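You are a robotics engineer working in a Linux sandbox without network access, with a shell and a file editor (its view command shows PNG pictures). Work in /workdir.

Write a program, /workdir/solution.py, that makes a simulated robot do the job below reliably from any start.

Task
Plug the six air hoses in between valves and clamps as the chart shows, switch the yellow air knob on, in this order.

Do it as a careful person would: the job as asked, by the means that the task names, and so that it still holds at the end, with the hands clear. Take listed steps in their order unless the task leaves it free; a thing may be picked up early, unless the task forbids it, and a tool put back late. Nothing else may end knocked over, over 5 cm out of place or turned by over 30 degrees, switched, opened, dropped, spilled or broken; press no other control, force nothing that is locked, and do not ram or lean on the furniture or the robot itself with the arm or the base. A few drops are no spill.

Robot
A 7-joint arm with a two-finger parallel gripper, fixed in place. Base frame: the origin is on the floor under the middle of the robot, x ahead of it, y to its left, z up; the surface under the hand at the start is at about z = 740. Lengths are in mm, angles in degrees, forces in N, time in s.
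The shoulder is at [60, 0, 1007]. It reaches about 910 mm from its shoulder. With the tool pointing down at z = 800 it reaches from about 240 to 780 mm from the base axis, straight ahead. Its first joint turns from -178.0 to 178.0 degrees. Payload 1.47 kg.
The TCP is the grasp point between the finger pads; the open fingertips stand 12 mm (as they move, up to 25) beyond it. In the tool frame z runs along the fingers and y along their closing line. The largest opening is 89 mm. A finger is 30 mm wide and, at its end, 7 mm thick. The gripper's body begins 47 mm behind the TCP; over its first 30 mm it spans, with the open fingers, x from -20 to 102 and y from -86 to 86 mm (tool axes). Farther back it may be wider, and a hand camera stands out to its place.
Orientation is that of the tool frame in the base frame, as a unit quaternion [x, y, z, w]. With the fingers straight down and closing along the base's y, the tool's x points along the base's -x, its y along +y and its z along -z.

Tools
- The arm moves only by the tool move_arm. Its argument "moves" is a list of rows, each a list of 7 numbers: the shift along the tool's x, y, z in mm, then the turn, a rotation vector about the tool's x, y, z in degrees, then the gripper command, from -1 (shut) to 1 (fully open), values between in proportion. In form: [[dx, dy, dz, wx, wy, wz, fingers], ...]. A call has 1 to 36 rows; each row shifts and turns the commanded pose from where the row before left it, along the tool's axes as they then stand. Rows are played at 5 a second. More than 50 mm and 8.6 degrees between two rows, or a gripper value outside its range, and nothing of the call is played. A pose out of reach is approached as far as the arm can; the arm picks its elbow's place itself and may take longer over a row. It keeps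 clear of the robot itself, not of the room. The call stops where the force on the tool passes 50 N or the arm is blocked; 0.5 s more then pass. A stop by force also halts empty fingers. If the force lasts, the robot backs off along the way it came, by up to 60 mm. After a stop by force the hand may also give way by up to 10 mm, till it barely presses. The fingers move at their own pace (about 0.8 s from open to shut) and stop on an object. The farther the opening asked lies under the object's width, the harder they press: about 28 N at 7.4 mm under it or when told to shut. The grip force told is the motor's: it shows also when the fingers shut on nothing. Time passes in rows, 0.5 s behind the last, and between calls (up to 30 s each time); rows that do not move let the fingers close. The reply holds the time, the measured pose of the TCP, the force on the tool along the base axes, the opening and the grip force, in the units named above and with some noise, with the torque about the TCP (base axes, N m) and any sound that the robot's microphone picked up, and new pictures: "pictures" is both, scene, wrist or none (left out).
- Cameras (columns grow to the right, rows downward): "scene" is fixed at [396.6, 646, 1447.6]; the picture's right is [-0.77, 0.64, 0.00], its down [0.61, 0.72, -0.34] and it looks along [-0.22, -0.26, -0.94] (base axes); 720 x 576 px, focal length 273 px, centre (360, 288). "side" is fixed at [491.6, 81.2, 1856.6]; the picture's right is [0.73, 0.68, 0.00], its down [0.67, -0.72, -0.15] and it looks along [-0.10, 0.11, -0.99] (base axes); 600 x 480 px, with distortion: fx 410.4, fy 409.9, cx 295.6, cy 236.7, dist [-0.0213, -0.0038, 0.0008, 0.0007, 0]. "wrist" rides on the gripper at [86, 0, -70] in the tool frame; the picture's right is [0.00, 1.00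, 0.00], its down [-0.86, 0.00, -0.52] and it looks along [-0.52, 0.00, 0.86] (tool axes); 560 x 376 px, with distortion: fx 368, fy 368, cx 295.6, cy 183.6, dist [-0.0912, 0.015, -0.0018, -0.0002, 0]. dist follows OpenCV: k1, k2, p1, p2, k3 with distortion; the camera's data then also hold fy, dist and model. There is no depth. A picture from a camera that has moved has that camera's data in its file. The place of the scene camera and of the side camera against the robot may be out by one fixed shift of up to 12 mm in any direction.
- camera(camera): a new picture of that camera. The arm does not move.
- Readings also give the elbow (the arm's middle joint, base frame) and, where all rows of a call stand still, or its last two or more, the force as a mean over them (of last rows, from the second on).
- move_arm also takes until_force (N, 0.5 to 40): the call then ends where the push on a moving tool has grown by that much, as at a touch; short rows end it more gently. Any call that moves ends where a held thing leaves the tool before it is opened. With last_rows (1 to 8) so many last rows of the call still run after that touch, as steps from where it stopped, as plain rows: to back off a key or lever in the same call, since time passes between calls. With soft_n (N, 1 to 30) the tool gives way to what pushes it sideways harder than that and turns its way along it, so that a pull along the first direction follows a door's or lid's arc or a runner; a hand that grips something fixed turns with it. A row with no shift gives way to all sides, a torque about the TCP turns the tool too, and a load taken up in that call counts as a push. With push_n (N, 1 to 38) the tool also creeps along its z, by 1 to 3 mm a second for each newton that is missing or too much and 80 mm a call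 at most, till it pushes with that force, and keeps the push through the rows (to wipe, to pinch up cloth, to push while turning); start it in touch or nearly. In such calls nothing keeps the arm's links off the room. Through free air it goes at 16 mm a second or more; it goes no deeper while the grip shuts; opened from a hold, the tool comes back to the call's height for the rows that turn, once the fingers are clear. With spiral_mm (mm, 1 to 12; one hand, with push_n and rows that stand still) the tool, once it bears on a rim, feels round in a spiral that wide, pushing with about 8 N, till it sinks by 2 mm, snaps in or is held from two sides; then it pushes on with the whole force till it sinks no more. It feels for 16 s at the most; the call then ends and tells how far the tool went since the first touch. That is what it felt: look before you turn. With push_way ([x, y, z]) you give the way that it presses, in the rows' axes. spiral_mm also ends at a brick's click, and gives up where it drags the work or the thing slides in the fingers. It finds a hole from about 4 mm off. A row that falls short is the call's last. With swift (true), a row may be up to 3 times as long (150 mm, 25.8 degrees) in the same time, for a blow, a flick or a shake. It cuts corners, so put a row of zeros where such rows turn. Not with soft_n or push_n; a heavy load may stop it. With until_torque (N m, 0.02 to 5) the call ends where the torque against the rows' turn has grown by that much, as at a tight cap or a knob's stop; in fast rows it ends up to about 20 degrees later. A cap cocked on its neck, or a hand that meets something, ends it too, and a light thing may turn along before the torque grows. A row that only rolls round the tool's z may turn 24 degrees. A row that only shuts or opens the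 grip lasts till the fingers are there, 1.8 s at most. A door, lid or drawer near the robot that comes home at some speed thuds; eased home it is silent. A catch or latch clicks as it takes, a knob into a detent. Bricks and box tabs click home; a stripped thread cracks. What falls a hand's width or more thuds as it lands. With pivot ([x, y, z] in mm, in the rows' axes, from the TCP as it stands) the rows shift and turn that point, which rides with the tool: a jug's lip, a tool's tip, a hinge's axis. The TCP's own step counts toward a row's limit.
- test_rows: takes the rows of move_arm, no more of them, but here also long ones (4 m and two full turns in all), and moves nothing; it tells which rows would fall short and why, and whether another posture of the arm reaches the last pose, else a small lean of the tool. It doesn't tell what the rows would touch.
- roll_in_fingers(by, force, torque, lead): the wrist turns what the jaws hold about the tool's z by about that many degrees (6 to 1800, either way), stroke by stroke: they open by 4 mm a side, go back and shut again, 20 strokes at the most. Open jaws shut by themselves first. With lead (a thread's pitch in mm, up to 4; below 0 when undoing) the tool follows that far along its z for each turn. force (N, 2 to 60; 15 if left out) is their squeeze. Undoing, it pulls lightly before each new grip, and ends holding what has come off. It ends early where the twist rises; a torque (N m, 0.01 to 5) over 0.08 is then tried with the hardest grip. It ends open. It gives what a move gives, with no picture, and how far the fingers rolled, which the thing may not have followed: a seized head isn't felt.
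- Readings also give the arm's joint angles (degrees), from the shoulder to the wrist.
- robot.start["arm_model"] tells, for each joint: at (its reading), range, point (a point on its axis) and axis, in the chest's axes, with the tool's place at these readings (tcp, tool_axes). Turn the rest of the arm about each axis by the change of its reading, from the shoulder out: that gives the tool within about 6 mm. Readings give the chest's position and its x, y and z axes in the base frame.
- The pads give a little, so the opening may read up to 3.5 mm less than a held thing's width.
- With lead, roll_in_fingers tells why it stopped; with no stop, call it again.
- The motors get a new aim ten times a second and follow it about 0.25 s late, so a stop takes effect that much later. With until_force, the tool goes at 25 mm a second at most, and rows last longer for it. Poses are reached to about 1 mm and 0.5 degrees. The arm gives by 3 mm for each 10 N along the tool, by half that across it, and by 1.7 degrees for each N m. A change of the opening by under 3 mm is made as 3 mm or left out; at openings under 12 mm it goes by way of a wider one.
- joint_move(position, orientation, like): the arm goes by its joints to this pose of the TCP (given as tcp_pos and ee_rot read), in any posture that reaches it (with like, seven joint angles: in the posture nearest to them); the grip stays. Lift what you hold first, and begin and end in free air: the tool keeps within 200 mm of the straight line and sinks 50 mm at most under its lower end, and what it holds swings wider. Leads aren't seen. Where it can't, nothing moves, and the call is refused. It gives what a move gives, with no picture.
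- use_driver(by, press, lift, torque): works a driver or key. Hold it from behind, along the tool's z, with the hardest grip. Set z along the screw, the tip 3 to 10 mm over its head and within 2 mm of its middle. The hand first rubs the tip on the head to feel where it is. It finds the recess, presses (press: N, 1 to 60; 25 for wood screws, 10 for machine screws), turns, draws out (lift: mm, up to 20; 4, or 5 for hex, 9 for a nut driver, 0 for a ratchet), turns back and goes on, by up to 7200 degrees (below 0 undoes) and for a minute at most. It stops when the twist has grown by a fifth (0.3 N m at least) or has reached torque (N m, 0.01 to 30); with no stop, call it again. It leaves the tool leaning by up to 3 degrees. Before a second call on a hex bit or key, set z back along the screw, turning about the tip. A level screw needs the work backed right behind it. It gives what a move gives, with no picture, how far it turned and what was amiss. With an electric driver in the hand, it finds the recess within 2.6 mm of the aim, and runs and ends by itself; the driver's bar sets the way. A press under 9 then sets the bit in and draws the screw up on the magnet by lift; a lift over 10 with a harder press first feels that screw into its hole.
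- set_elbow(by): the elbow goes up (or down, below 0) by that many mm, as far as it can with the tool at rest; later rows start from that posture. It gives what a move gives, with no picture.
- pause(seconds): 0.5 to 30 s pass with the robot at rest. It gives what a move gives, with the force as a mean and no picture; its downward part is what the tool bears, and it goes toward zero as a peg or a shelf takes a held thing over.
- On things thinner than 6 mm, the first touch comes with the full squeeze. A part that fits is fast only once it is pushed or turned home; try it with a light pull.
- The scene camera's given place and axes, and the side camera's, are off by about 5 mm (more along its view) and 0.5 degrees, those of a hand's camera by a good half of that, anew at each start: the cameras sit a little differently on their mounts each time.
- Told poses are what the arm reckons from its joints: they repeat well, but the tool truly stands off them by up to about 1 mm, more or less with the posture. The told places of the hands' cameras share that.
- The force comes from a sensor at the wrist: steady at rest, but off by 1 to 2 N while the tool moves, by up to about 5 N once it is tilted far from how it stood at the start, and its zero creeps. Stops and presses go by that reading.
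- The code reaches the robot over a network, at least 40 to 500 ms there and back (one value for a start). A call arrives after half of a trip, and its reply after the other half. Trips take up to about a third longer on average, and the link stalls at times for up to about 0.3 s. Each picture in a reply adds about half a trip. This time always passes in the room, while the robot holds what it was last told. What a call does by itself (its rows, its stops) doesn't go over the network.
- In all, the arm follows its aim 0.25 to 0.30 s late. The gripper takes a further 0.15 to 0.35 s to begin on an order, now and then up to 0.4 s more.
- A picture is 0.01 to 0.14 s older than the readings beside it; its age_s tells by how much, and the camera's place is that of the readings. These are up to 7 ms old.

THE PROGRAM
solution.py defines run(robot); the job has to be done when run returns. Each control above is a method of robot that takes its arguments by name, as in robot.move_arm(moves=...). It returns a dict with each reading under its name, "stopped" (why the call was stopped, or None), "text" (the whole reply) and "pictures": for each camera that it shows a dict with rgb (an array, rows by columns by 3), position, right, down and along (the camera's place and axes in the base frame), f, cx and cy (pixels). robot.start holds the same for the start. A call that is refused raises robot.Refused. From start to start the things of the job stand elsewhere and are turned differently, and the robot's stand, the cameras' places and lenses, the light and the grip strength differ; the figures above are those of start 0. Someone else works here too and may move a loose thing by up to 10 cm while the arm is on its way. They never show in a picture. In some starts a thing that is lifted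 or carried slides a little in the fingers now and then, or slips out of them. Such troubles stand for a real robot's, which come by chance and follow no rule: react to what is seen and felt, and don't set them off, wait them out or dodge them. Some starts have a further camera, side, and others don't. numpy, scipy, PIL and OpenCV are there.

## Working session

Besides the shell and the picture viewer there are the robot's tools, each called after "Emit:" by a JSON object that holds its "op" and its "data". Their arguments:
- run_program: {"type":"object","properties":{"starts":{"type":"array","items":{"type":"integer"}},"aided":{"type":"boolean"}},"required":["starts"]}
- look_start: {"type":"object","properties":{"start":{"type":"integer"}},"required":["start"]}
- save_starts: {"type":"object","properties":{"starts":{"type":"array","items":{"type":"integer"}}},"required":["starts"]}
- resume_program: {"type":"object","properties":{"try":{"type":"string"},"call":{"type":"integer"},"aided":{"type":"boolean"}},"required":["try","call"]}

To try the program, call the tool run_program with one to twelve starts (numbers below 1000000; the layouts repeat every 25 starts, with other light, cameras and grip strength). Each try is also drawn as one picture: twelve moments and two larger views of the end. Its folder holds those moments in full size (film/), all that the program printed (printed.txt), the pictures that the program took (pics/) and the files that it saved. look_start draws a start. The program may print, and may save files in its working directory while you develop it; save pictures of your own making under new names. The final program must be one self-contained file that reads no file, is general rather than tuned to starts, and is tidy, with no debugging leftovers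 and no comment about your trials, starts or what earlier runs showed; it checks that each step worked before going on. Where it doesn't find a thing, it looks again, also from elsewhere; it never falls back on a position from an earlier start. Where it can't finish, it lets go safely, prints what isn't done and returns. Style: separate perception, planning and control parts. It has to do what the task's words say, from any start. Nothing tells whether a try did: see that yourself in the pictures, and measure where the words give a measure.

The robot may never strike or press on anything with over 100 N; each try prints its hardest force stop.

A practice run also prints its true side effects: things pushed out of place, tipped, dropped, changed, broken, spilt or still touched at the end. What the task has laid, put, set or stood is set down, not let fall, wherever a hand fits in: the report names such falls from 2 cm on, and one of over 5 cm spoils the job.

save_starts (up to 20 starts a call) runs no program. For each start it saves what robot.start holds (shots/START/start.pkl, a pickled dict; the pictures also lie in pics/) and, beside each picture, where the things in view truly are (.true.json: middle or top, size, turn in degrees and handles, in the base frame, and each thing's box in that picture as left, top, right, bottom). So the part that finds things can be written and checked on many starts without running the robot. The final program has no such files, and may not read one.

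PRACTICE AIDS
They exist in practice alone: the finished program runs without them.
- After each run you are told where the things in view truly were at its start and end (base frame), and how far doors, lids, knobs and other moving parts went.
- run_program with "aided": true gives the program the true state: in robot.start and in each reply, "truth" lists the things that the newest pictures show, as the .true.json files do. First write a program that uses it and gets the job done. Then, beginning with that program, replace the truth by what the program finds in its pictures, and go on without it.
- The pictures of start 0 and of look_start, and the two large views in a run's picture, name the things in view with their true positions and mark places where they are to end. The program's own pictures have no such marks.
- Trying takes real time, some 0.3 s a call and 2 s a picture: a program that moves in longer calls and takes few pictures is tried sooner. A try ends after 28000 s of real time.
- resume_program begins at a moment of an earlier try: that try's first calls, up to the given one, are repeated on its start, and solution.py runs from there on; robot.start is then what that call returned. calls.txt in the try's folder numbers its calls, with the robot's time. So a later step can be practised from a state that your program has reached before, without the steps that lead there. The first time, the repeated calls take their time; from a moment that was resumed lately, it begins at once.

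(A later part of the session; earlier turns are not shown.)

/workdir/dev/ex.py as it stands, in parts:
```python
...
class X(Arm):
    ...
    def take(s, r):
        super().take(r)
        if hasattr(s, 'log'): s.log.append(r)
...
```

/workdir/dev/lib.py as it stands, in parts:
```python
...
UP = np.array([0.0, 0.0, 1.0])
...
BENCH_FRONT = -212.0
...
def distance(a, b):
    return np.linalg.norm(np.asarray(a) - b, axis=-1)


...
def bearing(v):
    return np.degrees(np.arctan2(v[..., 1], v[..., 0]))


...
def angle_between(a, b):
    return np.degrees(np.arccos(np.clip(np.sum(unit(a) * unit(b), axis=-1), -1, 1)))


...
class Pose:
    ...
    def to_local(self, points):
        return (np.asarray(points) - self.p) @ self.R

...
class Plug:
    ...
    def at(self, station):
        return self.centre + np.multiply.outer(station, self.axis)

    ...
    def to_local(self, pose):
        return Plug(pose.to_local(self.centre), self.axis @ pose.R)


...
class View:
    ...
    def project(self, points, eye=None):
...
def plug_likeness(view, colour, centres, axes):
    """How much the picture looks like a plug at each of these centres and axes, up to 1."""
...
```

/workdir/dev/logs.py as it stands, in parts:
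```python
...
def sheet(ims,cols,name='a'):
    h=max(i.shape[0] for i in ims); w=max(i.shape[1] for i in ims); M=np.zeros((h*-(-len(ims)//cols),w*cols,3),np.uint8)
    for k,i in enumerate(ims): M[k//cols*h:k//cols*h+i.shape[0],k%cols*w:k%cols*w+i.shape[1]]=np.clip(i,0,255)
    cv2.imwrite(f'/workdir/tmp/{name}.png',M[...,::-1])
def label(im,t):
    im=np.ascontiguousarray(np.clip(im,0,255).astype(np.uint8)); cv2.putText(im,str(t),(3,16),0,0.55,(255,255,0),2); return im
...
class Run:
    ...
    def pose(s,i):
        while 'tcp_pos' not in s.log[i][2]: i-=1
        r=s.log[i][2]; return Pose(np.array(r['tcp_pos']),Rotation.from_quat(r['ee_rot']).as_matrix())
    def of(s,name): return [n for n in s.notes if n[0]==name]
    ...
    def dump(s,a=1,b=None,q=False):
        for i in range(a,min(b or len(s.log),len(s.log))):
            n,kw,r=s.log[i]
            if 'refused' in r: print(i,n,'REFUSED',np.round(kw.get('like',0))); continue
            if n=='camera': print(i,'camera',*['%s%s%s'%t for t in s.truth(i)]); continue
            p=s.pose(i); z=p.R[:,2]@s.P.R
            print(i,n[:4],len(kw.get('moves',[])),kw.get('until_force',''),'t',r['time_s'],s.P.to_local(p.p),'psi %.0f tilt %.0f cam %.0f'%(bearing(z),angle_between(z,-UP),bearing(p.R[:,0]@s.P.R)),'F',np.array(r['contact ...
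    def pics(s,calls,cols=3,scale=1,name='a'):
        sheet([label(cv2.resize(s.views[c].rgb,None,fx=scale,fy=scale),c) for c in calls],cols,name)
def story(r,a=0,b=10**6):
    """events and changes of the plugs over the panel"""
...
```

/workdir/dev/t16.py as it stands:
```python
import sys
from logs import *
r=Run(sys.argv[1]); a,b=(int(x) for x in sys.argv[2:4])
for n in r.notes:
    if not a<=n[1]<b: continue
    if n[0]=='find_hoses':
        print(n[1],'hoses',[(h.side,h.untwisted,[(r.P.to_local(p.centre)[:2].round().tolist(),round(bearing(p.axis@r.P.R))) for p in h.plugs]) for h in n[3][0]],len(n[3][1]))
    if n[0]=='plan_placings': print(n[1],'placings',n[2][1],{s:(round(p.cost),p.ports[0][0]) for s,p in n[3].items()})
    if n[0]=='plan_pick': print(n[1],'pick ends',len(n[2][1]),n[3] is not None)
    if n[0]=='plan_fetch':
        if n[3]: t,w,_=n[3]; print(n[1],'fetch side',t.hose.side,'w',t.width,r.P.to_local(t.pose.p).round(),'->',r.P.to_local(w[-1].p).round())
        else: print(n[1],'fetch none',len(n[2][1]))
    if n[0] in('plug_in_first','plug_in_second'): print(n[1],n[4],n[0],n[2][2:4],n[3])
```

View /workdir/tmp/a.png

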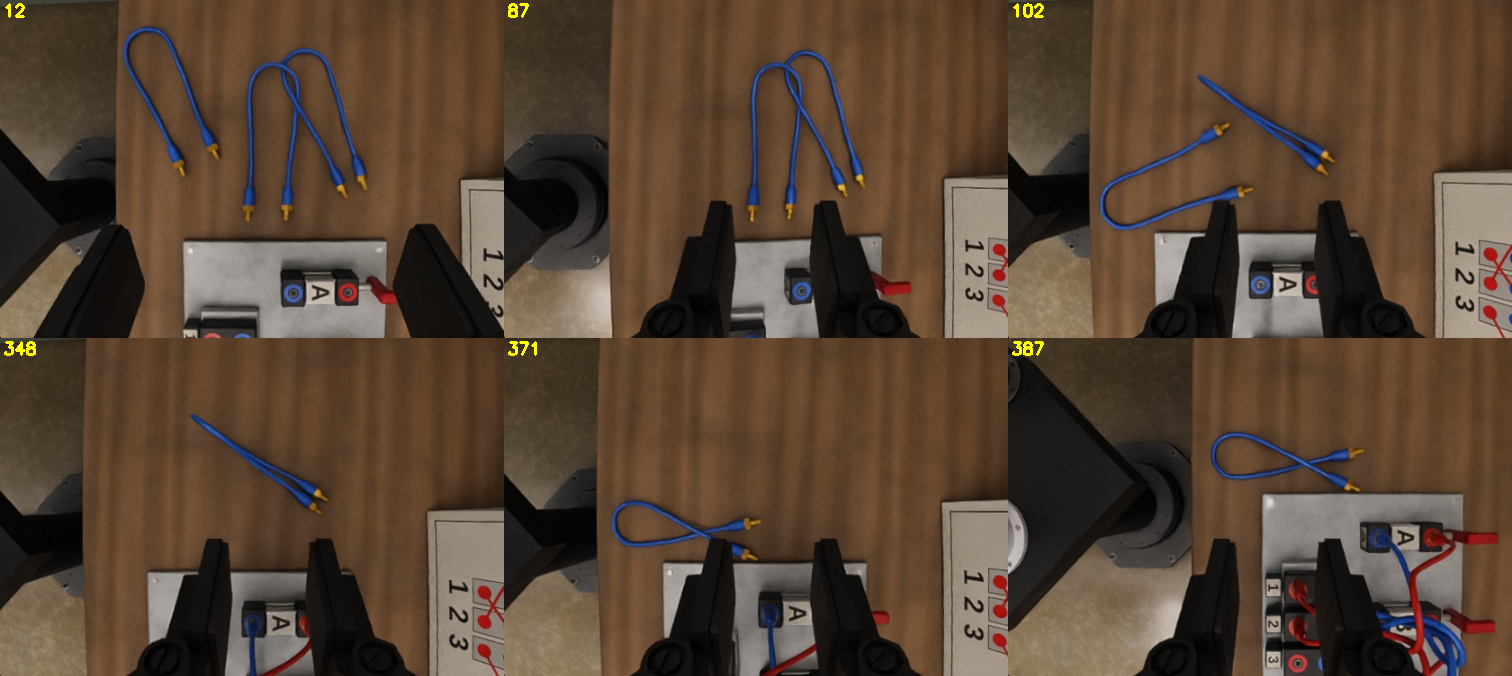

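```bash
cd /workdir/dev; cat > t17.py <<'EOF'
import sys
from logs import *
def trace(r,a,b,colour):
  for i in range(a,b):
    n,kw,x=r.log[i]
    if 'tcp_pos' not in x: continue
    p=r.pose(i); out=[]
    for t in x.get('truth',[]):
        c=r.P.to_local(np.array(t['centre']))
        if colour in t['name'] and distance(c[:2],r.P.to_local(p.p)[:2])<190 and (abs(c[1])>165 or c[2]>930): out.append('%s(%d,%d,%d)%s'%('p' if 'plug' in t['name'] else 'H',*c,t.get('tilt','')))
    print(i,n[:4],r.P.to_local(p.p).round(),'cam %.0f'%bearing(p.R[:,0]@r.P.R),*out)
if __name__=='__main__':
    r=Run(sys.argv[1]); trace(r,int(sys.argv[2]),int(sys.argv[3]),sys.argv[4])
EOF
python3 t17.py 026_start0 93 101 blue; python3 t17.py 026_start0 376 386 blue; python3 t16.py 026_start17 0 600 | cut -c1-200 | grep -A14 "placings (('3', 'red')"; python3 - <<'EOF'
from logs import *
r=Run('026_start0'); print([t for t in r.log[387][2]['truth'] if 'blue' in t['name']][-3:])
EOF
```

```text
93 move [-24. 230. 766.] cam -95 H(9,334,746) p(-23,221,748)91 p(28,222,748)90 H(73,360,746) p(102,249,749)87 p(130,262,748)91
94 move [-24. 230. 766.] cam -95 H(9,334,746) p(-24,220,748)91 p(28,222,748)90 H(73,360,746) p(102,249,749)87 p(130,262,748)91
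95 move [  -8.  290. 1095.] cam -90 H(-13,387,951) p(-8,281,1077)94 p(32,354,779)23 H(20,333,765) p(109,265,749)77 p(115,281,747)90
96 join [  -8.  224. 1096.] cam 12 H(-107,190,948) p(0,225,1078)94 p(-121,231,764)12 H(20,333,765) p(109,265,749)77 p(115,281,747)90
97 move [ -8. 221. 795.] cam 13 H(-117,225,751) p(0,223,777)93 p(-28,310,748)90 H(20,333,765) p(109,265,749)77 p(115,281,747)90
98 move [ -8. 224. 766.] cam 13 H(-118,226,744) p(1,226,748)93 p(-29,309,748)91 H(20,333,765) p(109,265,749)77 p(115,281,747)90
99 move [ -8. 224. 766.] cam 13 H(-118,226,744) p(1,226,748)90 p(-29,309,748)91 H(20,333,765) p(109,265,749)77 p(115,281,747)90
100 move [ -8. 224. 916.] cam 13 H(-118,226,744) p(1,226,748)90 p(-29,309,748)91 H(20,333,765) p(109,265,749)77 p(115,281,747)90
376 move [-11. 222. 765.] cam 11 H(-109,218,745) p(-4,182,748)91 p(0,223,750)98
377 move [-11. 222. 766.] cam 11 H(-109,218,745) p(-5,183,748)91 p(0,223,750)98
378 move [-11. 222. 767.] cam 11 H(-109,218,746) p(-3,183,748)91 p(0,224,749)98
379 move [ -68.  216. 1096.] cam 15 H(-163,205,1061) p(-58,181,1066)82 p(-57,218,1078)97
380 join [ -21.  282. 1096.] cam 12 H(-116,275,1062) p(-12,244,1069)84 p(-9,284,1079)97
381 move [ -8. 225. 795.] cam 12 H(-104,218,764) p(0,190,765)81 p(2,227,778)97
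382 move [ -8. 223. 767.] cam 12 H(-105,217,746) p(0,186,748)91 p(2,225,749)97
383 move [ -8. 223. 767.] cam 12 H(-105,217,745) p(0,183,748)91 p(2,225,750)98
384 move [  -8.  223. 1016.] cam 12 H(-105,217,745) p(0,183,748)91 p(2,225,750)98
385 join [ -74.  198. 1066.] cam 82 H(-105,217,745) p(0,183,748)91 p(2,225,750)98
581 placings (('3', 'red'), ('C', 'red')) {-1: (211, '3')}
583 hoses [(-1, np.False_, [([4.0, -229.0], 80), ([-36.0, -233.0], 115)])] 2
583 pick ends 1 False
583 fetch side -1 w 14.4 [   4. -234.  770.] -> [ -29. -228.  770.]
598 hoses [(-1, np.False_, [([-28.0, -226.0], 40), ([-53.0, -203.0], 65)])] 2
598 pick ends 1 False
598 fetch side -1 w 14.4 [ -32. -229.  770.] -> [ -29. -228.  770.]
581 656 plug_in_first ((('3', 'red'), ('C', 'red')),) ('Setback', 'no red hose came to lie so that it can be picked')
[{'name': 'blue air hose', 'centre': [278.0, 373.0, 745.0], 'corners': [[237.0, 314.0, 743.0], [356.0, 416.0, 748.0], [338.0, 437.0, 747.0], [209.0, 342.0, 743.0]], 'top_z': 750.0}, {'name': 'blue hose plug', 'centre': [376.0, 423.0, 748.0], 'size': [17.0, 15.0, 46.0], 'yaw': 151.0, 'tilt': 91, 'foot_top_z': [739.0, 758.0]}, {'name': 'blue hose plug', 'centre': [349.0, 455.0, 750.0], 'size': [17.0, 15.0, 46.0], 'yaw': -106.0, 'tilt': 98, 'foot_top_z': [738.0, 762.0]}]
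```

```bash
cd /workdir/dev; python3 t16.py 026_start17 0 581 | cut -c1-190 | grep -v "pick ends"; echo; python3 t16.py 026_start13 0 700 | cut -c1-190 | grep -v "pick ends" | grep -v hoses
```

```text
10 placings (('1', 'blue'), ('B', 'blue')) {-1: (79, '1'), 1: (78, '1')}
13 hoses [(-1, np.True_, [([2.0, 240.0], -125), ([-49.0, 282.0], -125)]), (-1, np.True_, [([130.0, 256.0], -80), ([91.0, 249.0], -70)]), (1, np.True_, [([-171.0, 224.0], -95), ([-118.0, 217.
10 46 plug_in_first ((('1', 'blue'), ('B', 'blue')),) None
46 82 plug_in_second (('1', 'blue'), ('B', 'blue')) None
82 placings (('2', 'blue'), ('A', 'blue')) {1: (114, 'A')}
85 hoses [(-1, np.True_, [([128.0, 256.0], -80), ([90.0, 248.0], -75)]), (-1, np.True_, [([4.0, 240.0], -120), ([-51.0, 281.0], -125)])] 4
85 fetch side 1 w 14.4 [-46. 288. 766.] -> [ -6. 470. 766.]
101 hoses [(-1, np.False_, [([129.0, 316.0], -35), ([102.0, 286.0], -55)])] 3
103 hoses [(-1, np.False_, [([129.0, 317.0], -35), ([102.0, 286.0], -55)])] 3
105 hoses [(1, np.True_, [([-1.0, 474.0], 40), ([-67.0, 538.0], 55)]), (-1, np.False_, [([130.0, 315.0], -35), ([104.0, 285.0], -50)])] 4
82 111 plug_in_first ((('2', 'blue'), ('A', 'blue')),) ('Setback', 'the fingers came down on something')
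114 hoses [(-1, np.True_, [([-67.0, 538.0], 50), ([7.0, 470.0], 40)]), (1, np.False_, [([134.0, 319.0], -35), ([117.0, 299.0], -65)])] 4
114 fetch side 1 w 6.0 [-37. 437. 766.] -> [-65. 463. 766.]
128 hoses [(-1, np.False_, [([-26.0, 484.0], 10), ([-34.0, 510.0], 50)]), (1, np.False_, [([133.0, 318.0], -30), ([114.0, 300.0], -70)])] 5
128 fetch side 1 w 6.0 [-87. 443. 766.] -> [-84. 488. 766.]
142 hoses [(-1, np.False_, [([115.0, 300.0], -70), ([134.0, 319.0], -30)])] 3
144 hoses [(1, np.False_, [([132.0, 320.0], -25), ([116.0, 301.0], -65)])] 2
146 hoses [(-1, np.True_, [([-79.0, 592.0], 45), ([-25.0, 549.0], 45)]), (1, np.False_, [([134.0, 318.0], -35), ([116.0, 299.0], -70)])] 4
112 180 plug_in_first ((('2', 'blue'), ('A', 'blue')),) None
180 216 plug_in_second (('A', 'blue'), ('2', 'blue')) None
216 placings (('1', 'red'), ('B', 'red')) {-1: (105, '1')}
218 hoses [(1, np.True_, [([-114.0, -239.0], 125), ([-155.0, -257.0], 120)]), (-1, np.True_, [([45.0, -272.0], 105), ([93.0, -259.0], 105)]), (-1, np.False_, [([3.0, -228.0], 85), ([-36.0, -
218 fetch side -1 w 14.4 [-149. -266.  770.] -> [ -31. -416.  770.]
235 hoses [(1, np.False_, [([-36.0, -233.0], 115), ([4.0, -230.0], 80)]), (-1, np.True_, [([45.0, -272.0], 100), ([93.0, -261.0], 105)]), (-1, np.True_, [([-25.0, -426.0], -55), ([-115.0, -4
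216 269 plug_in_first ((('1', 'red'), ('B', 'red')),) None
269 304 plug_in_second (('1', 'red'), ('B', 'red')) None
304 placings (('2', 'red'), ('A', 'red')) {-1: (182, '2')}
306 hoses [(1, np.False_, [([-36.0, -233.0], 115), ([4.0, -231.0], 80)]), (-1, np.True_, [([44.0, -275.0], 105), ([94.0, -261.0], 105)])] 4
306 fetch side -1 w 14.4 [  42. -279.  770.] -> [  70. -274.  770.]
323 hoses [(1, np.True_, [([143.0, -327.0], 40), ([71.0, -270.0], 55)])] 3
325 hoses [(-1, np.False_, [([5.0, -227.0], 80), ([-34.0, -230.0], 120)]), (1, np.True_, [([144.0, -325.0], 40), ([73.0, -267.0], 55)])] 4
304 366 plug_in_first ((('2', 'red'), ('A', 'red')),) None
366 386 plug_in_second (('2', 'red'), ('A', 'red')) ('Setback', 'the loose plug stands where it cannot be taken')
389 hoses [(-1, np.False_, [([2.0, -229.0], 85), ([-36.0, -234.0], 115)])] 2
389 fetch side -1 w 14.4 [-74. -15. 825.] -> [ -39. -404.  768.]
409 hoses [(-1, np.False_, [([4.0, -229.0], 80), ([-36.0, -232.0], 120)]), (-1, np.True_, [([-26.0, -425.0], -55), ([-167.0, -481.0], -90)])] 4
407 442 plug_in_first ((('2', 'red'), ('A', 'red')),) None
442 478 plug_in_second (('2', 'red'), ('A', 'red')) None
478 placings (('3', 'blue'), ('C', 'blue')) {1: (104, 'C')}
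480 hoses [(1, np.False_, [([135.0, 317.0], -35), ([118.0, 299.0], -65)])] 2
480 fetch side 1 w 6.0 [ 64. 366. 766.] -> [-67. 421. 766.]
494 hoses [(1, np.False_, [([4.0, 477.0], 30), ([8.0, 454.0], 0)])] 2
494 fetch side 1 w 6.0 [-86. 423. 766.] -> [-82. 410. 766.]
508 hoses [(1, np.True_, [([4.0, 472.0], 35), ([-33.0, 516.0], 35)])] 2
478 546 plug_in_first ((('3', 'blue'), ('C', 'blue')),) None
546 581 plug_in_second (('C', 'blue'), ('3', 'blue')) None

11 placings (('1', 'blue'), ('B', 'blue')) {-1: (175, '1'), 1: (195, '1')}
14 fetch side -1 w 14.4 [123. 300. 766.] -> [-96. 493. 766.]
43 fetch none 0
43 fetch side -1 w 14.4 [ 26. 280. 766.] -> [-29. 368. 766.]
70 fetch none 0
11 104 plug_in_first ((('1', 'blue'), ('B', 'blue')),) None
104 140 plug_in_second (('1', 'blue'), ('B', 'blue')) None
140 placings (('2', 'blue'), ('A', 'blue')) {-1: (149, 'A'), 1: (144, 'A')}
154 fetch none 0
154 fetch side 1 w 6.0 [-121.  311.  766.] -> [-54. 218. 766.]
182 fetch none 0
182 fetch side 1 w 6.0 [-85. 217. 766.] -> [-85. 214. 766.]
140 234 plug_in_first ((('2', 'blue'), ('A', 'blue')),) None
234 269 plug_in_second (('A', 'blue'), ('2', 'blue')) None
269 placings (('1', 'red'), ('B', 'red')) {-1: (189, '1'), 1: (211, '1')}
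269 310 plug_in_first ((('1', 'red'), ('B', 'red')),) None
310 344 plug_in_second (('1', 'red'), ('B', 'red')) None
344 placings (('2', 'red'), ('A', 'red')) {-1: (162, '2')}
347 fetch side -1 w 14.4 [ -61. -295.  766.] -> [ -81. -230.  766.]
376 fetch side 1 w 14.4 [  47. -239.  803.] -> [ -63. -368.  769.]
344 381 plug_in_first ((('2', 'red'), ('A', 'red')),) ('Setback', 'the fingers shut to 0 mm instead of 14 mm')
383 422 plug_in_first ((('2', 'red'), ('A', 'red')),) None
422 454 plug_in_second (('2', 'red'), ('A', 'red')) None
454 placings (('3', 'blue'), ('C', 'blue')) {1: (128, 'C')}
454 488 plug_in_first ((('3', 'blue'), ('C', 'blue')),) None
488 521 plug_in_second (('C', 'blue'), ('3', 'blue')) None
521 placings (('3', 'red'), ('C', 'red')) {-1: (447, '3')}
523 fetch side -1 w 14.4 [  49. -232.  770.] -> [ -79. -228.  770.]
521 572 plug_in_first ((('3', 'red'), ('C', 'red')),) None
572 610 plug_in_second (('3', 'red'), ('C', 'red')) None
```

```bash
cd /workdir/dev; python3 - <<'EOF'
from logs import *
r=Run('026_start17'); q=Run('026_start13')
print(sorted(q.views)[:60]); print([c for c in q.views if 340<c<385])
ims=[label(cv2.resize(r.views[c].rgb,None,fx=.7,fy=.7),'17:%d'%c) for c in (84,100,104,113,127,217,493,507)]
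near=lambda c:min(q.views,key=lambda k:abs(k-c))
ims+=[label(cv2.resize(q.views[near(c)].rgb,None,fx=.7,fy=.7),'13:%d'%near(c)) for c in (13,29,57,142,169,346,362,370)]
sheet(ims,4)
EOF
```

```text
[2, 4, 7, 10, 13, 16, 30, 32, 34, 36, 38, 40, 42, 45, 57, 59, 61, 63, 65, 67, 69, 72, 84, 106, 109, 111, 115, 120, 141, 143, 145, 147, 149, 151, 153, 169, 171, 173, 175, 177, 179, 181, 196, 198, 200, 203, 214, 235, 237, 240, 244, 249, 271, 273, 275, 279, 290, 311, 314, 316]
[346, 349, 361, 363, 365, 367, 370, 373, 375]
```

View /workdir/tmp/a.png

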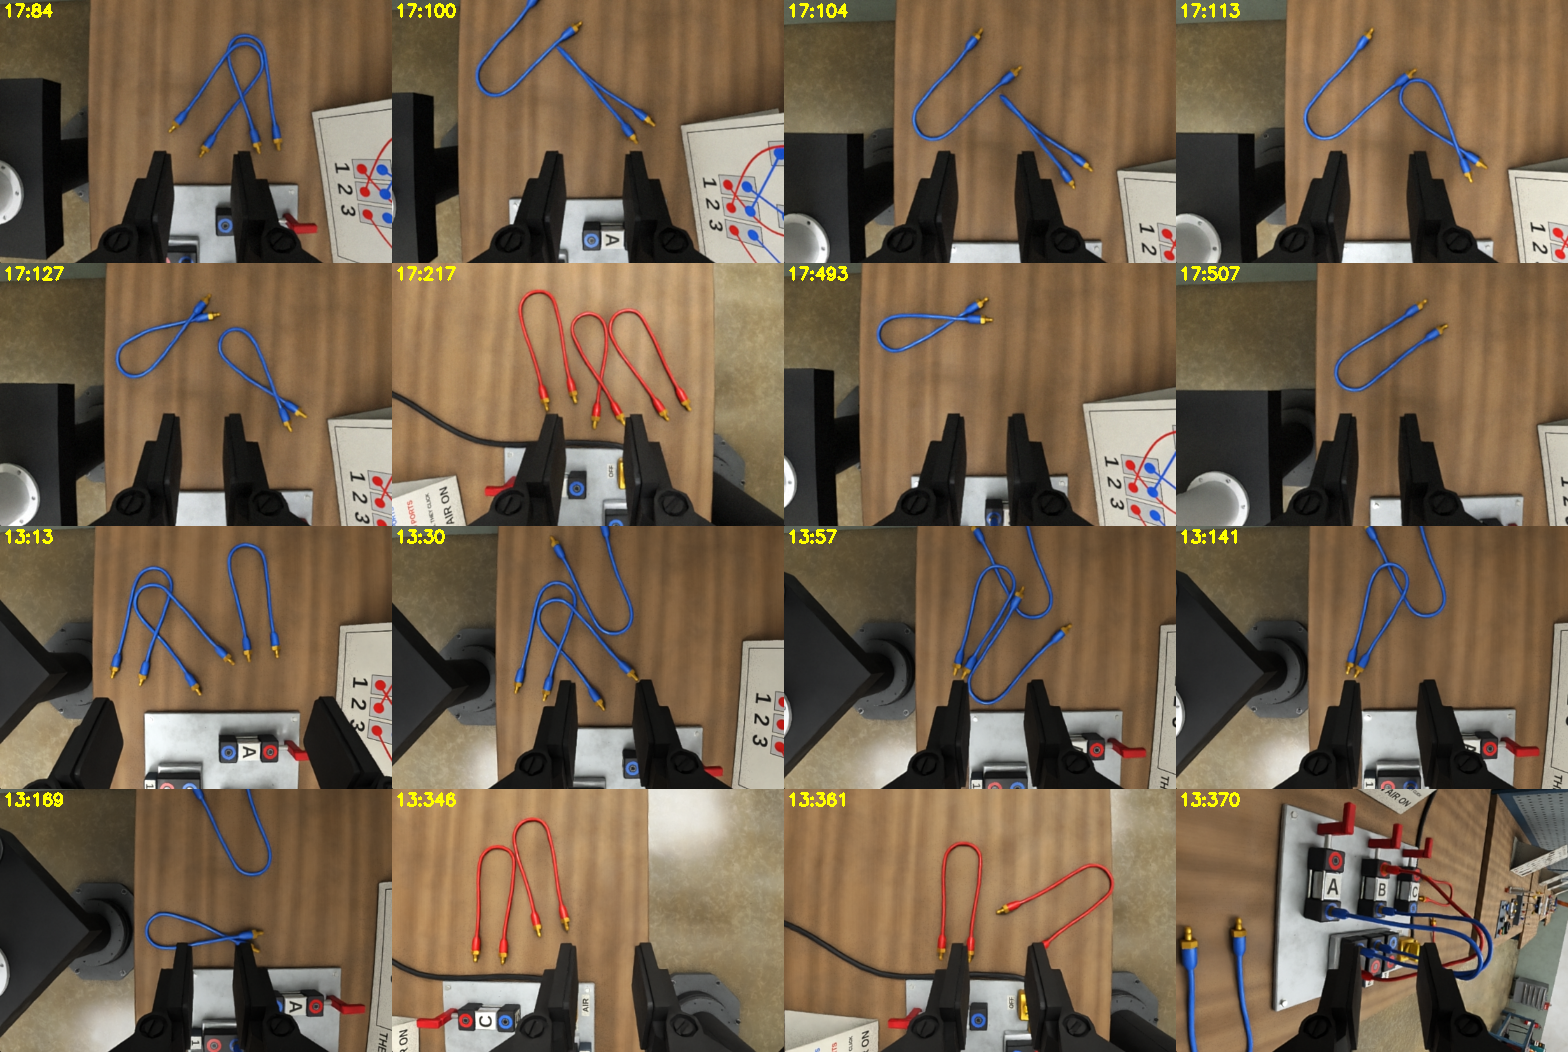

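```bash
cd /workdir/dev; cat > t18.py <<'EOF'
import sys
from logs import *
for name in sys.argv[1:]:
    r=Run(name); print('==',name)
    for n in r.of('plug_in_second'):
        fl=[m for m in r.of('find_loose_plugs') if n[1]<=m[1]<=n[4]]
        tr=[m for m in r.of('plan_transfer') if n[1]<=m[1]<=n[4]]
        room=[a for m in r.notes if m[1]<=n[1] and m[0]=='plan_placings' for a in [m[3]]][-1]
        plan=[tuple(r.P.to_local(p.landing.centre)[:2].round()) for p in room.values() if p.ports[0]==n[2][2]]
        s='%d %s>%s plan %s views %d'%(n[1],''.join(n[2][2]),n[2][3][0],np.array(plan).astype(int).tolist(),len(fl)+2)
        if tr:
            p=tr[0][2][1]; t=tr[0][3]
            tt=min([t for t in r.log[tr[0][1]-1][2].get('truth',[]) if 'plug' in t['name']],key=lambda t:distance(t['centre'],p.centre),default=None)
            s+=' at %s tilt %.0f fit %.2f'%(r.P.to_local(p.centre).round(),angle_between(p.axis,-UP),fl[-1][3][0][0])
            if tt: s+=' err %.1f'%distance(tt['centre'],p.centre)
            if t: s+=' cost %.0f psi %.0f>%.0f'%(t.cost,bearing(t.take.R[:,2]@r.P.R),bearing(t.seat.R[:,2]@r.P.R))
        print(s,n[3] or '')
    print(' seat calls',[n[4]-n[1] for n in r.of('seat_plug')],'held fit',[round(n[3][1],2) for n in r.of('fit_held_plug')],'pulls',len(r.of('holds_fast')))
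    print(' withdraw calls',[n[4]-n[1] for n in r.of('withdraw')], 'sounds',Counter(str(x.get('heard')) for _,_,x in r.log if x.get('heard')), 'maxF %.0f'%max(np.linalg.norm(x['contact_force']) for _,_,x in r.log if 'contact_force' in x))
EOF
python3 t18.py 026_start0 026_start2 026_start13 026_start17
```

```text
== 026_start0
48 1blue>B plan [[-94, 104], [-11, 113]] views 3 at [-85.  89. 774.] tilt 11 fit 0.79 err 1.8 cost 102 psi -63>60 
139 Ablue>2 plan [[76, 179], [-35, 116]] views 3 at [ 98. 172. 765.] tilt 13 fit 0.77 err 1.7 cost 128 psi -61>-0 
234 1red>B plan [[-46, 124], [-146, 24]] views 3 at [-143.   44.  763.] tilt 5 fit 0.77 err 1.5 cost 94 psi 43>75 
316 2red>A plan [[-146, 24]] views 3 at [-136.    6.  763.] tilt 6 fit 0.80 err 1.0 cost 97 psi -69>-90 
 seat calls [20, 18, 19, 18, 18, 13, 18, 12] held fit [0.91, 0.89, 0.9, 0.89, 0.88, 0.86, 0.9, 0.86] pulls 0
 withdraw calls [2, 2, 2, 2, 2, 2, 2, 2, 1, 1, 1, 1, 1, 2, 1, 1, 1] sounds Counter({'snap': 8}) maxF 17
== 026_start2
47 1blue>B plan [[-94, 104]] views 3 at [-120.   99.  765.] tilt 9 fit 0.72 err 2.2 cost 71 psi 40>105 
146 Ablue>2 plan [[76, 179], [-35, 116]] views 3 at [-32. 171. 764.] tilt 21 fit 0.73 err 2.1 cost 92 psi -7>30 
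247 1red>B plan [[-46, 124], [-146, 24]] views 3 at [-31. 138. 774.] tilt 15 fit 0.68 err 2.2 cost 151 psi -108>-90 
323 2red>A plan [[-146, 24]] views 3 at [-137.    7.  763.] tilt 6 fit 0.80 err 0.7 cost 96 psi -69>-75 
407 Cblue>3 plan [[50, -194]] views 3 at [  27. -189.  764.] tilt 11 fit 0.89 err 0.6 cost 60 psi 64>30 
487 3red>C plan [[-146, -24]] views 3 at [-134.  -41.  764.] tilt 8 fit 0.82 err 84.9 cost 94 psi 39>75 
 seat calls [18, 16, 16, 17, 18, 12, 12, 16, 14, 12, 18, 12] held fit [0.89, 0.88, 0.85, 0.89, 0.9, 0.8, 0.88, 0.83, 0.91, 0.87, 0.9, 0.84] pulls 0
 withdraw calls [2, 2, 2, 2, 1, 2, 2, 2, 2, 2, 2, 2, 2] sounds Counter({'snap': 12, 'click': 1}) maxF 20
== 026_start13
104 1blue>B plan [[-94, 104], [-11, 113]] views 3 at [-11. 113. 774.] tilt 17 fit 0.81 err 1.2 cost 103 psi -57>-105 
234 Ablue>2 plan [[76, 179], [-35, 116]] views 3 at [-44. 119. 774.] tilt 16 fit 0.80 err 1.6 cost 75 psi 3>-0 
310 1red>B plan [[-46, 124], [-146, 24]] views 3 at [-59. 116. 775.] tilt 3 fit 0.78 err 0.7 cost 145 psi -76>-90 
422 2red>A plan [[-146, 24]] views 3 at [-133.    8.  764.] tilt 8 fit 0.80 err 0.7 cost 111 psi -40>-90 
488 Cblue>3 plan [[71, -187]] views 3 at [  71. -188.  765.] tilt 3 fit 0.85 err 1.1 cost 77 psi 42>30 
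572 3red>C plan [[-137, -5]] views 3 at [-130.  -24.  764.] tilt 9 fit 0.80 err 73.9 cost 279 psi 12>60 
 seat calls [18, 18, 18, 18, 18, 18, 20, 12, 16, 16, 18, 21] held fit [0.9, 0.87, 0.88, 0.88, 0.9, 0.83, 0.88, 0.86, 0.89, 0.86, 0.9, 0.87] pulls 0
 withdraw calls [2, 2, 2, 2, 2, 2, 2, 2, 2, 2, 2, 2, 2] sounds Counter({'snap': 12, 'click': 1}) maxF 20
== 026_start17
46 1blue>B plan [[-58, 128], [-41, 127]] views 3 at [-69.  99. 776.] tilt 6 fit 0.78 err 1.5 cost 73 psi -114>105 
180 Ablue>2 plan [[-47, 138]] views 3 at [-56. 152. 775.] tilt 13 fit 0.76 err 0.9 cost 71 psi 47>75 
269 1red>B plan [[-96, 128]] views 3 at [-99. 117. 775.] tilt 2 fit 0.76 err 0.7 cost 89 psi -133>75 
366 2red>A plan [[-146, 24]] views 3 at [-67. -14. 799.] tilt 66 fit 0.89 err 37.3 ('Setback', 'the loose plug stands where it cannot be taken')
442 2red>A plan [[-146, 24]] views 3 at [-139.    5.  764.] tilt 6 fit 0.78 err 88.4 cost 118 psi 54>-105 
546 Cblue>3 plan [[50, -194]] views 3 at [ 131. -167.  773.] tilt 31 fit 0.68 err 2.8 cost 112 psi 45>30 
 seat calls [18, 19, 18, 19, 18, 18, 25, 18, 18, 20, 18] held fit [0.89, 0.88, 0.87, 0.91, 0.88, 0.86, 0.87, 0.88, 0.82, 0.9, 0.86] pulls 0
 withdraw calls [2, 2, 1, 2, 2, 2, 2, 2, 1, 2, 2, 2, 2, 1, 1, 1, 1, 1, 1, 1, 1, 1] sounds Counter({'snap': 11, 'pop': 1, 'thud': 1}) maxF 25
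```

```bash
cd /workdir/dev; python3 - <<'EOF'
from logs import *
from t17 import trace
r=Run('026_start17')
cs=[c for c in r.views if 325<=c<386]; print(cs); print([c for c in r.views if 505<=c<560])
story(r,326,386); story(r,509,552)
r.dump(336,346)
r.pics([c for c in r.views if 324<=c<386 or 520<c<556][:12],4,0.7)
EOF
```

```text
[328, 339, 368, 383, 385]
[507, 511, 524, 547, 550, 553, 556]
326 b(33,0,798)1 b(-32,48,800)0 b(33,112,798)1 b(-32,0,801)1 r(-70,48,800)0 r(103,0,799)1 | 339 seat_plug 2red | 362 snap | 366 plug_in_second | 
509 b(33,0,798)1 b(-32,48,800)0 b(33,112,798)1 b(-32,1,801)2 r(-70,48,800)0 r(103,0,799)1 | 517 b(252,148,1319)46 | 519 b(255,24,950)25 b(165,-26,1180)21 | 520 b(39,-143,1159)6 | 521 b(132,-172,847)17 b(39,-144,1040)6 | 522 b(137,-174,857)17 | 523 b(135,-170,771)29 b(32,-112,850)6 | 524 seat_plug Cblue | 525 b(135,-168,771)33 b(33,-112,821)6 | 526 b(35,-112,814)5 | 527 b(35,-112,809)5 | 528 b(37,-112,814)5 | 529 b(37,-112,811)5 | 530 b(32,-112,815)5 | 531 b(133,-168,771)33 b(33,-112,811)5 | 532 b(34,-112,814)5 | 533 b(34,-112,809)4 | 537 b(34,-112,804)1 | 540 b(34,-112,802)3 | 542 b(131,-168,771)32 b(33,-112,798)0 snap | 546 plug_in_second | 
336 move 6  t 782.9 [-100.   -29.5 1064.7] psi 90 tilt 36 cam -90 F [ 0.2 -0.  -0.7] gap 14.3   
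337 paus 0  t 785.7 [ -99.9  -29.6 1064.8] psi 90 tilt 36 cam -90 F [ 0.1 -0.4 -0.4] gap 14.3   
338 move 19  t 790.6 [-69.6 -19.7 874.9] psi 90 tilt 36 cam -90 F [ 0.2 -0.3 -0.6] gap 14.3   
339 camera b[ 33.  -0. 798.]1 b[-32.  48. 800.]0 b[ 33. 112. 798.]1 b[-32.  -0. 801.]1 r[-70.  48. 800.]0 r[103.  -0. 799.]1
340 move 2  t 792.5 [-70.3 -18.9 848.5] psi 90 tilt 33 cam -91 F [ 0.1 -0.3 -0.5] gap 14.3   
341 move 1  t 793.7 [-70.5 -16.  840.1] psi 90 tilt 32 cam -92 F [-0.1  0.2 -0.6] gap 14.3   
342 move 15 3 t 796.9 [-70.1 -16.5 836.3] psi 90 tilt 32 cam -92 F [ 1.2 -0.3  0.2] gap 14.3  stopped in row 12: the force on the tool changed by as much  
343 move 2  t 798.2 [-70.5 -13.6 840.8] psi 90 tilt 32 cam -92 F [-0.  -0.2 -0.5] gap 14.3   
344 move 16 3 t 801.1 [-70.7 -13.9 838.2] psi 90 tilt 32 cam -92 F [-0.  -0.6 -0.4] gap 14.3  stopped in row 10: the force on the tool changed by as much  
345 move 2  t 802.4 [-70.7 -19.8 841.1] psi 90 tilt 32 cam -92 F [ 0.4 -0.2 -0.6] gap 14.3   
```

View /workdir/tmp/a.png

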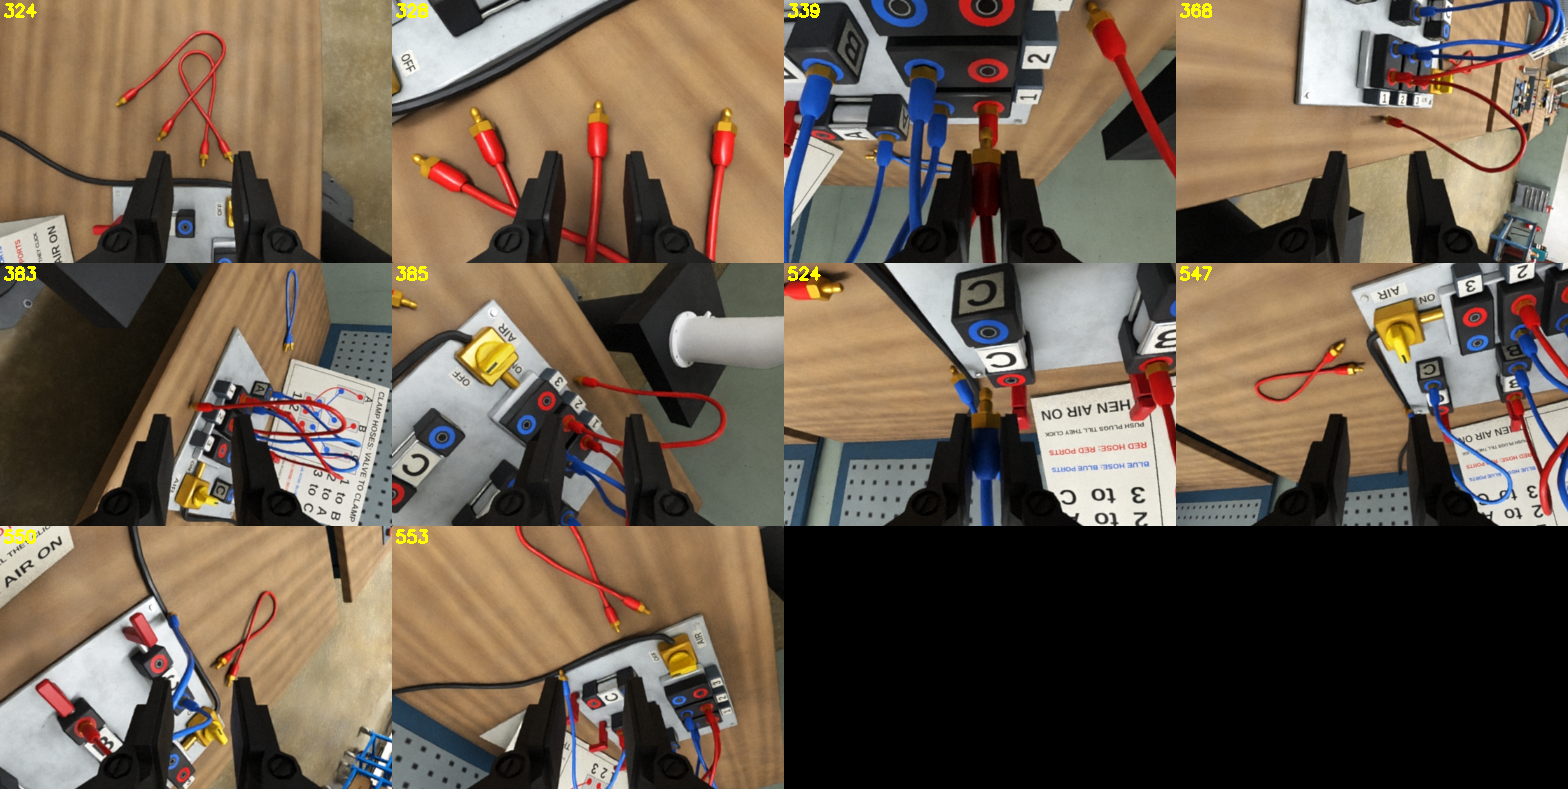

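```bash
cd /workdir/dev; cat t14.py; python3 - <<'EOF'
from logs import *
r=Run('026_start17')
n=[m for m in r.of('find_loose_plugs') if 366<=m[1]<=386][0]
print([(round(f,2),r.P.to_local(p.centre),p.axis@r.P.R) for f,p in n[3]])
views=[r.views[c] for _,c in n[2][0]]
seated=n[2][3]; print(seated, n[2][4])
p=n[3][0][1]
print([plug_likeness(v,'red',p.centre,p.axis) for v in views])
ims=[]
for v in views:
    im=v.rgb.copy()
    for f,q in n[3]:
        a,b=v.project(q.at(np.array([-23.,23]))).round().astype(int); cv2.line(im,tuple(a.tolist()),tuple(b.tolist()),(0,255,0),1); cv2.circle(im,tuple(b.tolist()),3,(0,255,0))
    ims.append(im)
ims+=[255*np.dstack([v.maps['red'],v.maps['brass'],v.maps['blue']]) for v in views]
sheet(ims,3)
EOF
```

```text
from logs import *
import time
for run in sys.argv[1:] if (sys:=__import__('sys')).argv[1:] else ['022_start0','019_start0','019_start1','019_start15','019_start17']:
    r=Run(run)
    for n in r.of('find_loose_plugs'):
        vs=[r.views[c] for _,c in n[2][0]]
        if len(vs)<2: continue
        _,colour,P,seated,zone=n[2][:5]; flat=zone[0]==BENCH_FRONT
        if not flat: u,v=(zone[0]+zone[1])/2,(zone[2]+zone[3])/2; w=max((zone[1]-zone[0])/2,170); zone=(u-w,u+w,v-w,v+w,700,1000)
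        t=time.time(); ps=find_loose_plugs(vs,colour,P,seated,zone,flat); t=time.time()-t
        tr={tuple(p):tl for v in vs for c,p,tl in r.truth(v.call) if c==colour[0] and min([distance(p,PORTS[s]+8*UP) for s in seated]+[99])>6}
        print(run,n[1],len(vs),flat,'%.1fs'%t,[(P.to_local(p.centre).round().astype(int).tolist(),round(angle_between(p.axis,-UP)),round(f,2)) for f,p in ps],'TRUE',[(np.array(k,int).tolist(),t) for k,t in tr.items()][:3])
[(0.89, array([-66.7, -14.2, 798.9]), array([ 0.2, -0.9, -0.4])), (0.78, array([-139.1,   -3.6,  763.2]), array([ 0.1, -0.1, -1. ]))]
{('1', 'blue'), ('1', 'red'), ('B', 'red'), ('B', 'blue'), ('2', 'blue'), ('2', 'red'), ('A', 'blue')} (np.float64(-260.0), np.float64(120.0), np.float64(-190.0), np.float64(190.0), 700, 1000)
[np.float32(0.48436397), np.float32(0.013031619), np.float32(0.57532895)]
```

View /workdir/tmp/a.png

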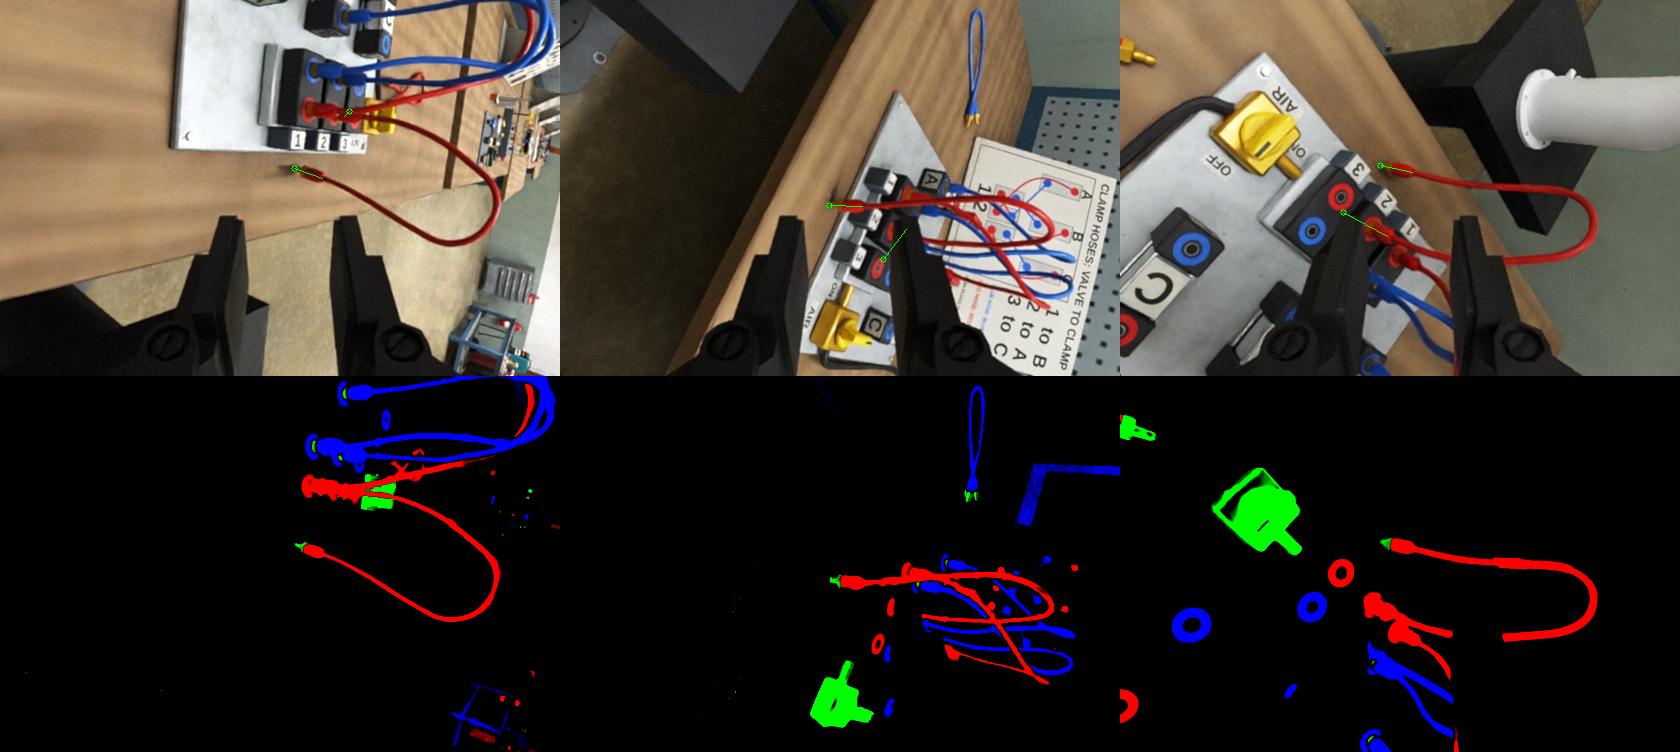

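```bash
cd /workdir/dev; cat > t19.py <<'EOF'
from logs import *
import sys
for run in sys.argv[1:]:
    r=Run(run)
    for n in r.of('find_loose_plugs'):
        vs=[r.views[c] for _,c in n[2][0]]; colour=n[2][1]
        out=[]
        for f,p in n[3]:
            lk=np.sort([plug_likeness(v,colour,p.centre,p.axis) for v in vs])[::-1]
            out.append('%s t%d f%.2f L%s'%(r.P.to_local(p.centre).round().astype(int).tolist(),angle_between(p.axis,-UP),f,(lk[:3]*100).round().astype(int).tolist()))
        print(run[4:],n[1],'S' if n[2][4][0]==BENCH_FRONT else '',' | '.join(out)[:330])
EOF
python3 t19.py 026_start0 026_start2 026_start13 026_start17
```

```text
start0 56  [-85, 89, 774] t10 f0.79 L[100, 88, 57]
start0 148  [98, 172, 765] t13 f0.77 L[96, 92, 42]
start0 241  [-143, 44, 763] t4 f0.77 L[85, 83, 78]
start0 324  [-136, 6, 763] t6 f0.80 L[82, 79, 74]
start2 55  [-120, 99, 765] t9 f0.72 L[98, 84, 68]
start2 153  [-32, 171, 764] t21 f0.73 L[97, 64, 56]
start2 255  [-31, 138, 774] t15 f0.68 L[100, 99, 17]
start2 331  [-137, 7, 763] t6 f0.80 L[85, 83, 81]
start2 414  [-4, 9, 784] t19 f0.89 L[43, 23, 0] | [27, -189, 764] t10 f0.71 L[89, 84, 69]
start2 496  [-134, -41, 764] t7 f0.82 L[92, 82, 77]
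start13 43 S [-27, 222, 750] t88 f0.78 L[83, 82, 24]
start13 70 S 
start13 112  [-11, 113, 774] t17 f0.81 L[100, 100, 86]
start13 154 S 
start13 182 S 
start13 241  [-44, 119, 774] t16 f0.80 L[100, 100, 84] | [-1, 220, 748] t64 f0.73 L[92, 52, 49]
start13 317  [-59, 116, 775] t2 f0.78 L[100, 99, 85]
start13 376 S [-73, -225, 749] t90 f0.88 L[97, 91, 24] | [50, -226, 748] t89 f0.82 L[98, 81, 52] | [102, -229, 748] t89 f0.79 L[90, 81, 42] | [51, -224, 786] t91 f0.66 L[95, 49, 0]
start13 430  [-133, 8, 764] t7 f0.80 L[88, 88, 81]
start13 495  [-8, 64, 777] t18 f0.85 L[58, 46, 0] | [71, -188, 765] t2 f0.74 L[95, 95, 63]
start13 579  [-130, -24, 764] t8 f0.80 L[90, 88, 84]
start17 53  [-69, 99, 776] t5 f0.78 L[100, 100, 98]
start17 188  [-56, 152, 775] t12 f0.76 L[97, 93, 86]
start17 276  [-99, 117, 775] t2 f0.76 L[100, 97, 88]
start17 386  [-67, -14, 799] t65 f0.89 L[58, 48, 1] | [-139, -4, 763] t9 f0.78 L[93, 87, 86]
start17 450  [-139, 5, 764] t5 f0.78 L[90, 88, 88]
start17 554  [131, -167, 773] t30 f0.68 L[90, 57, 28]
```

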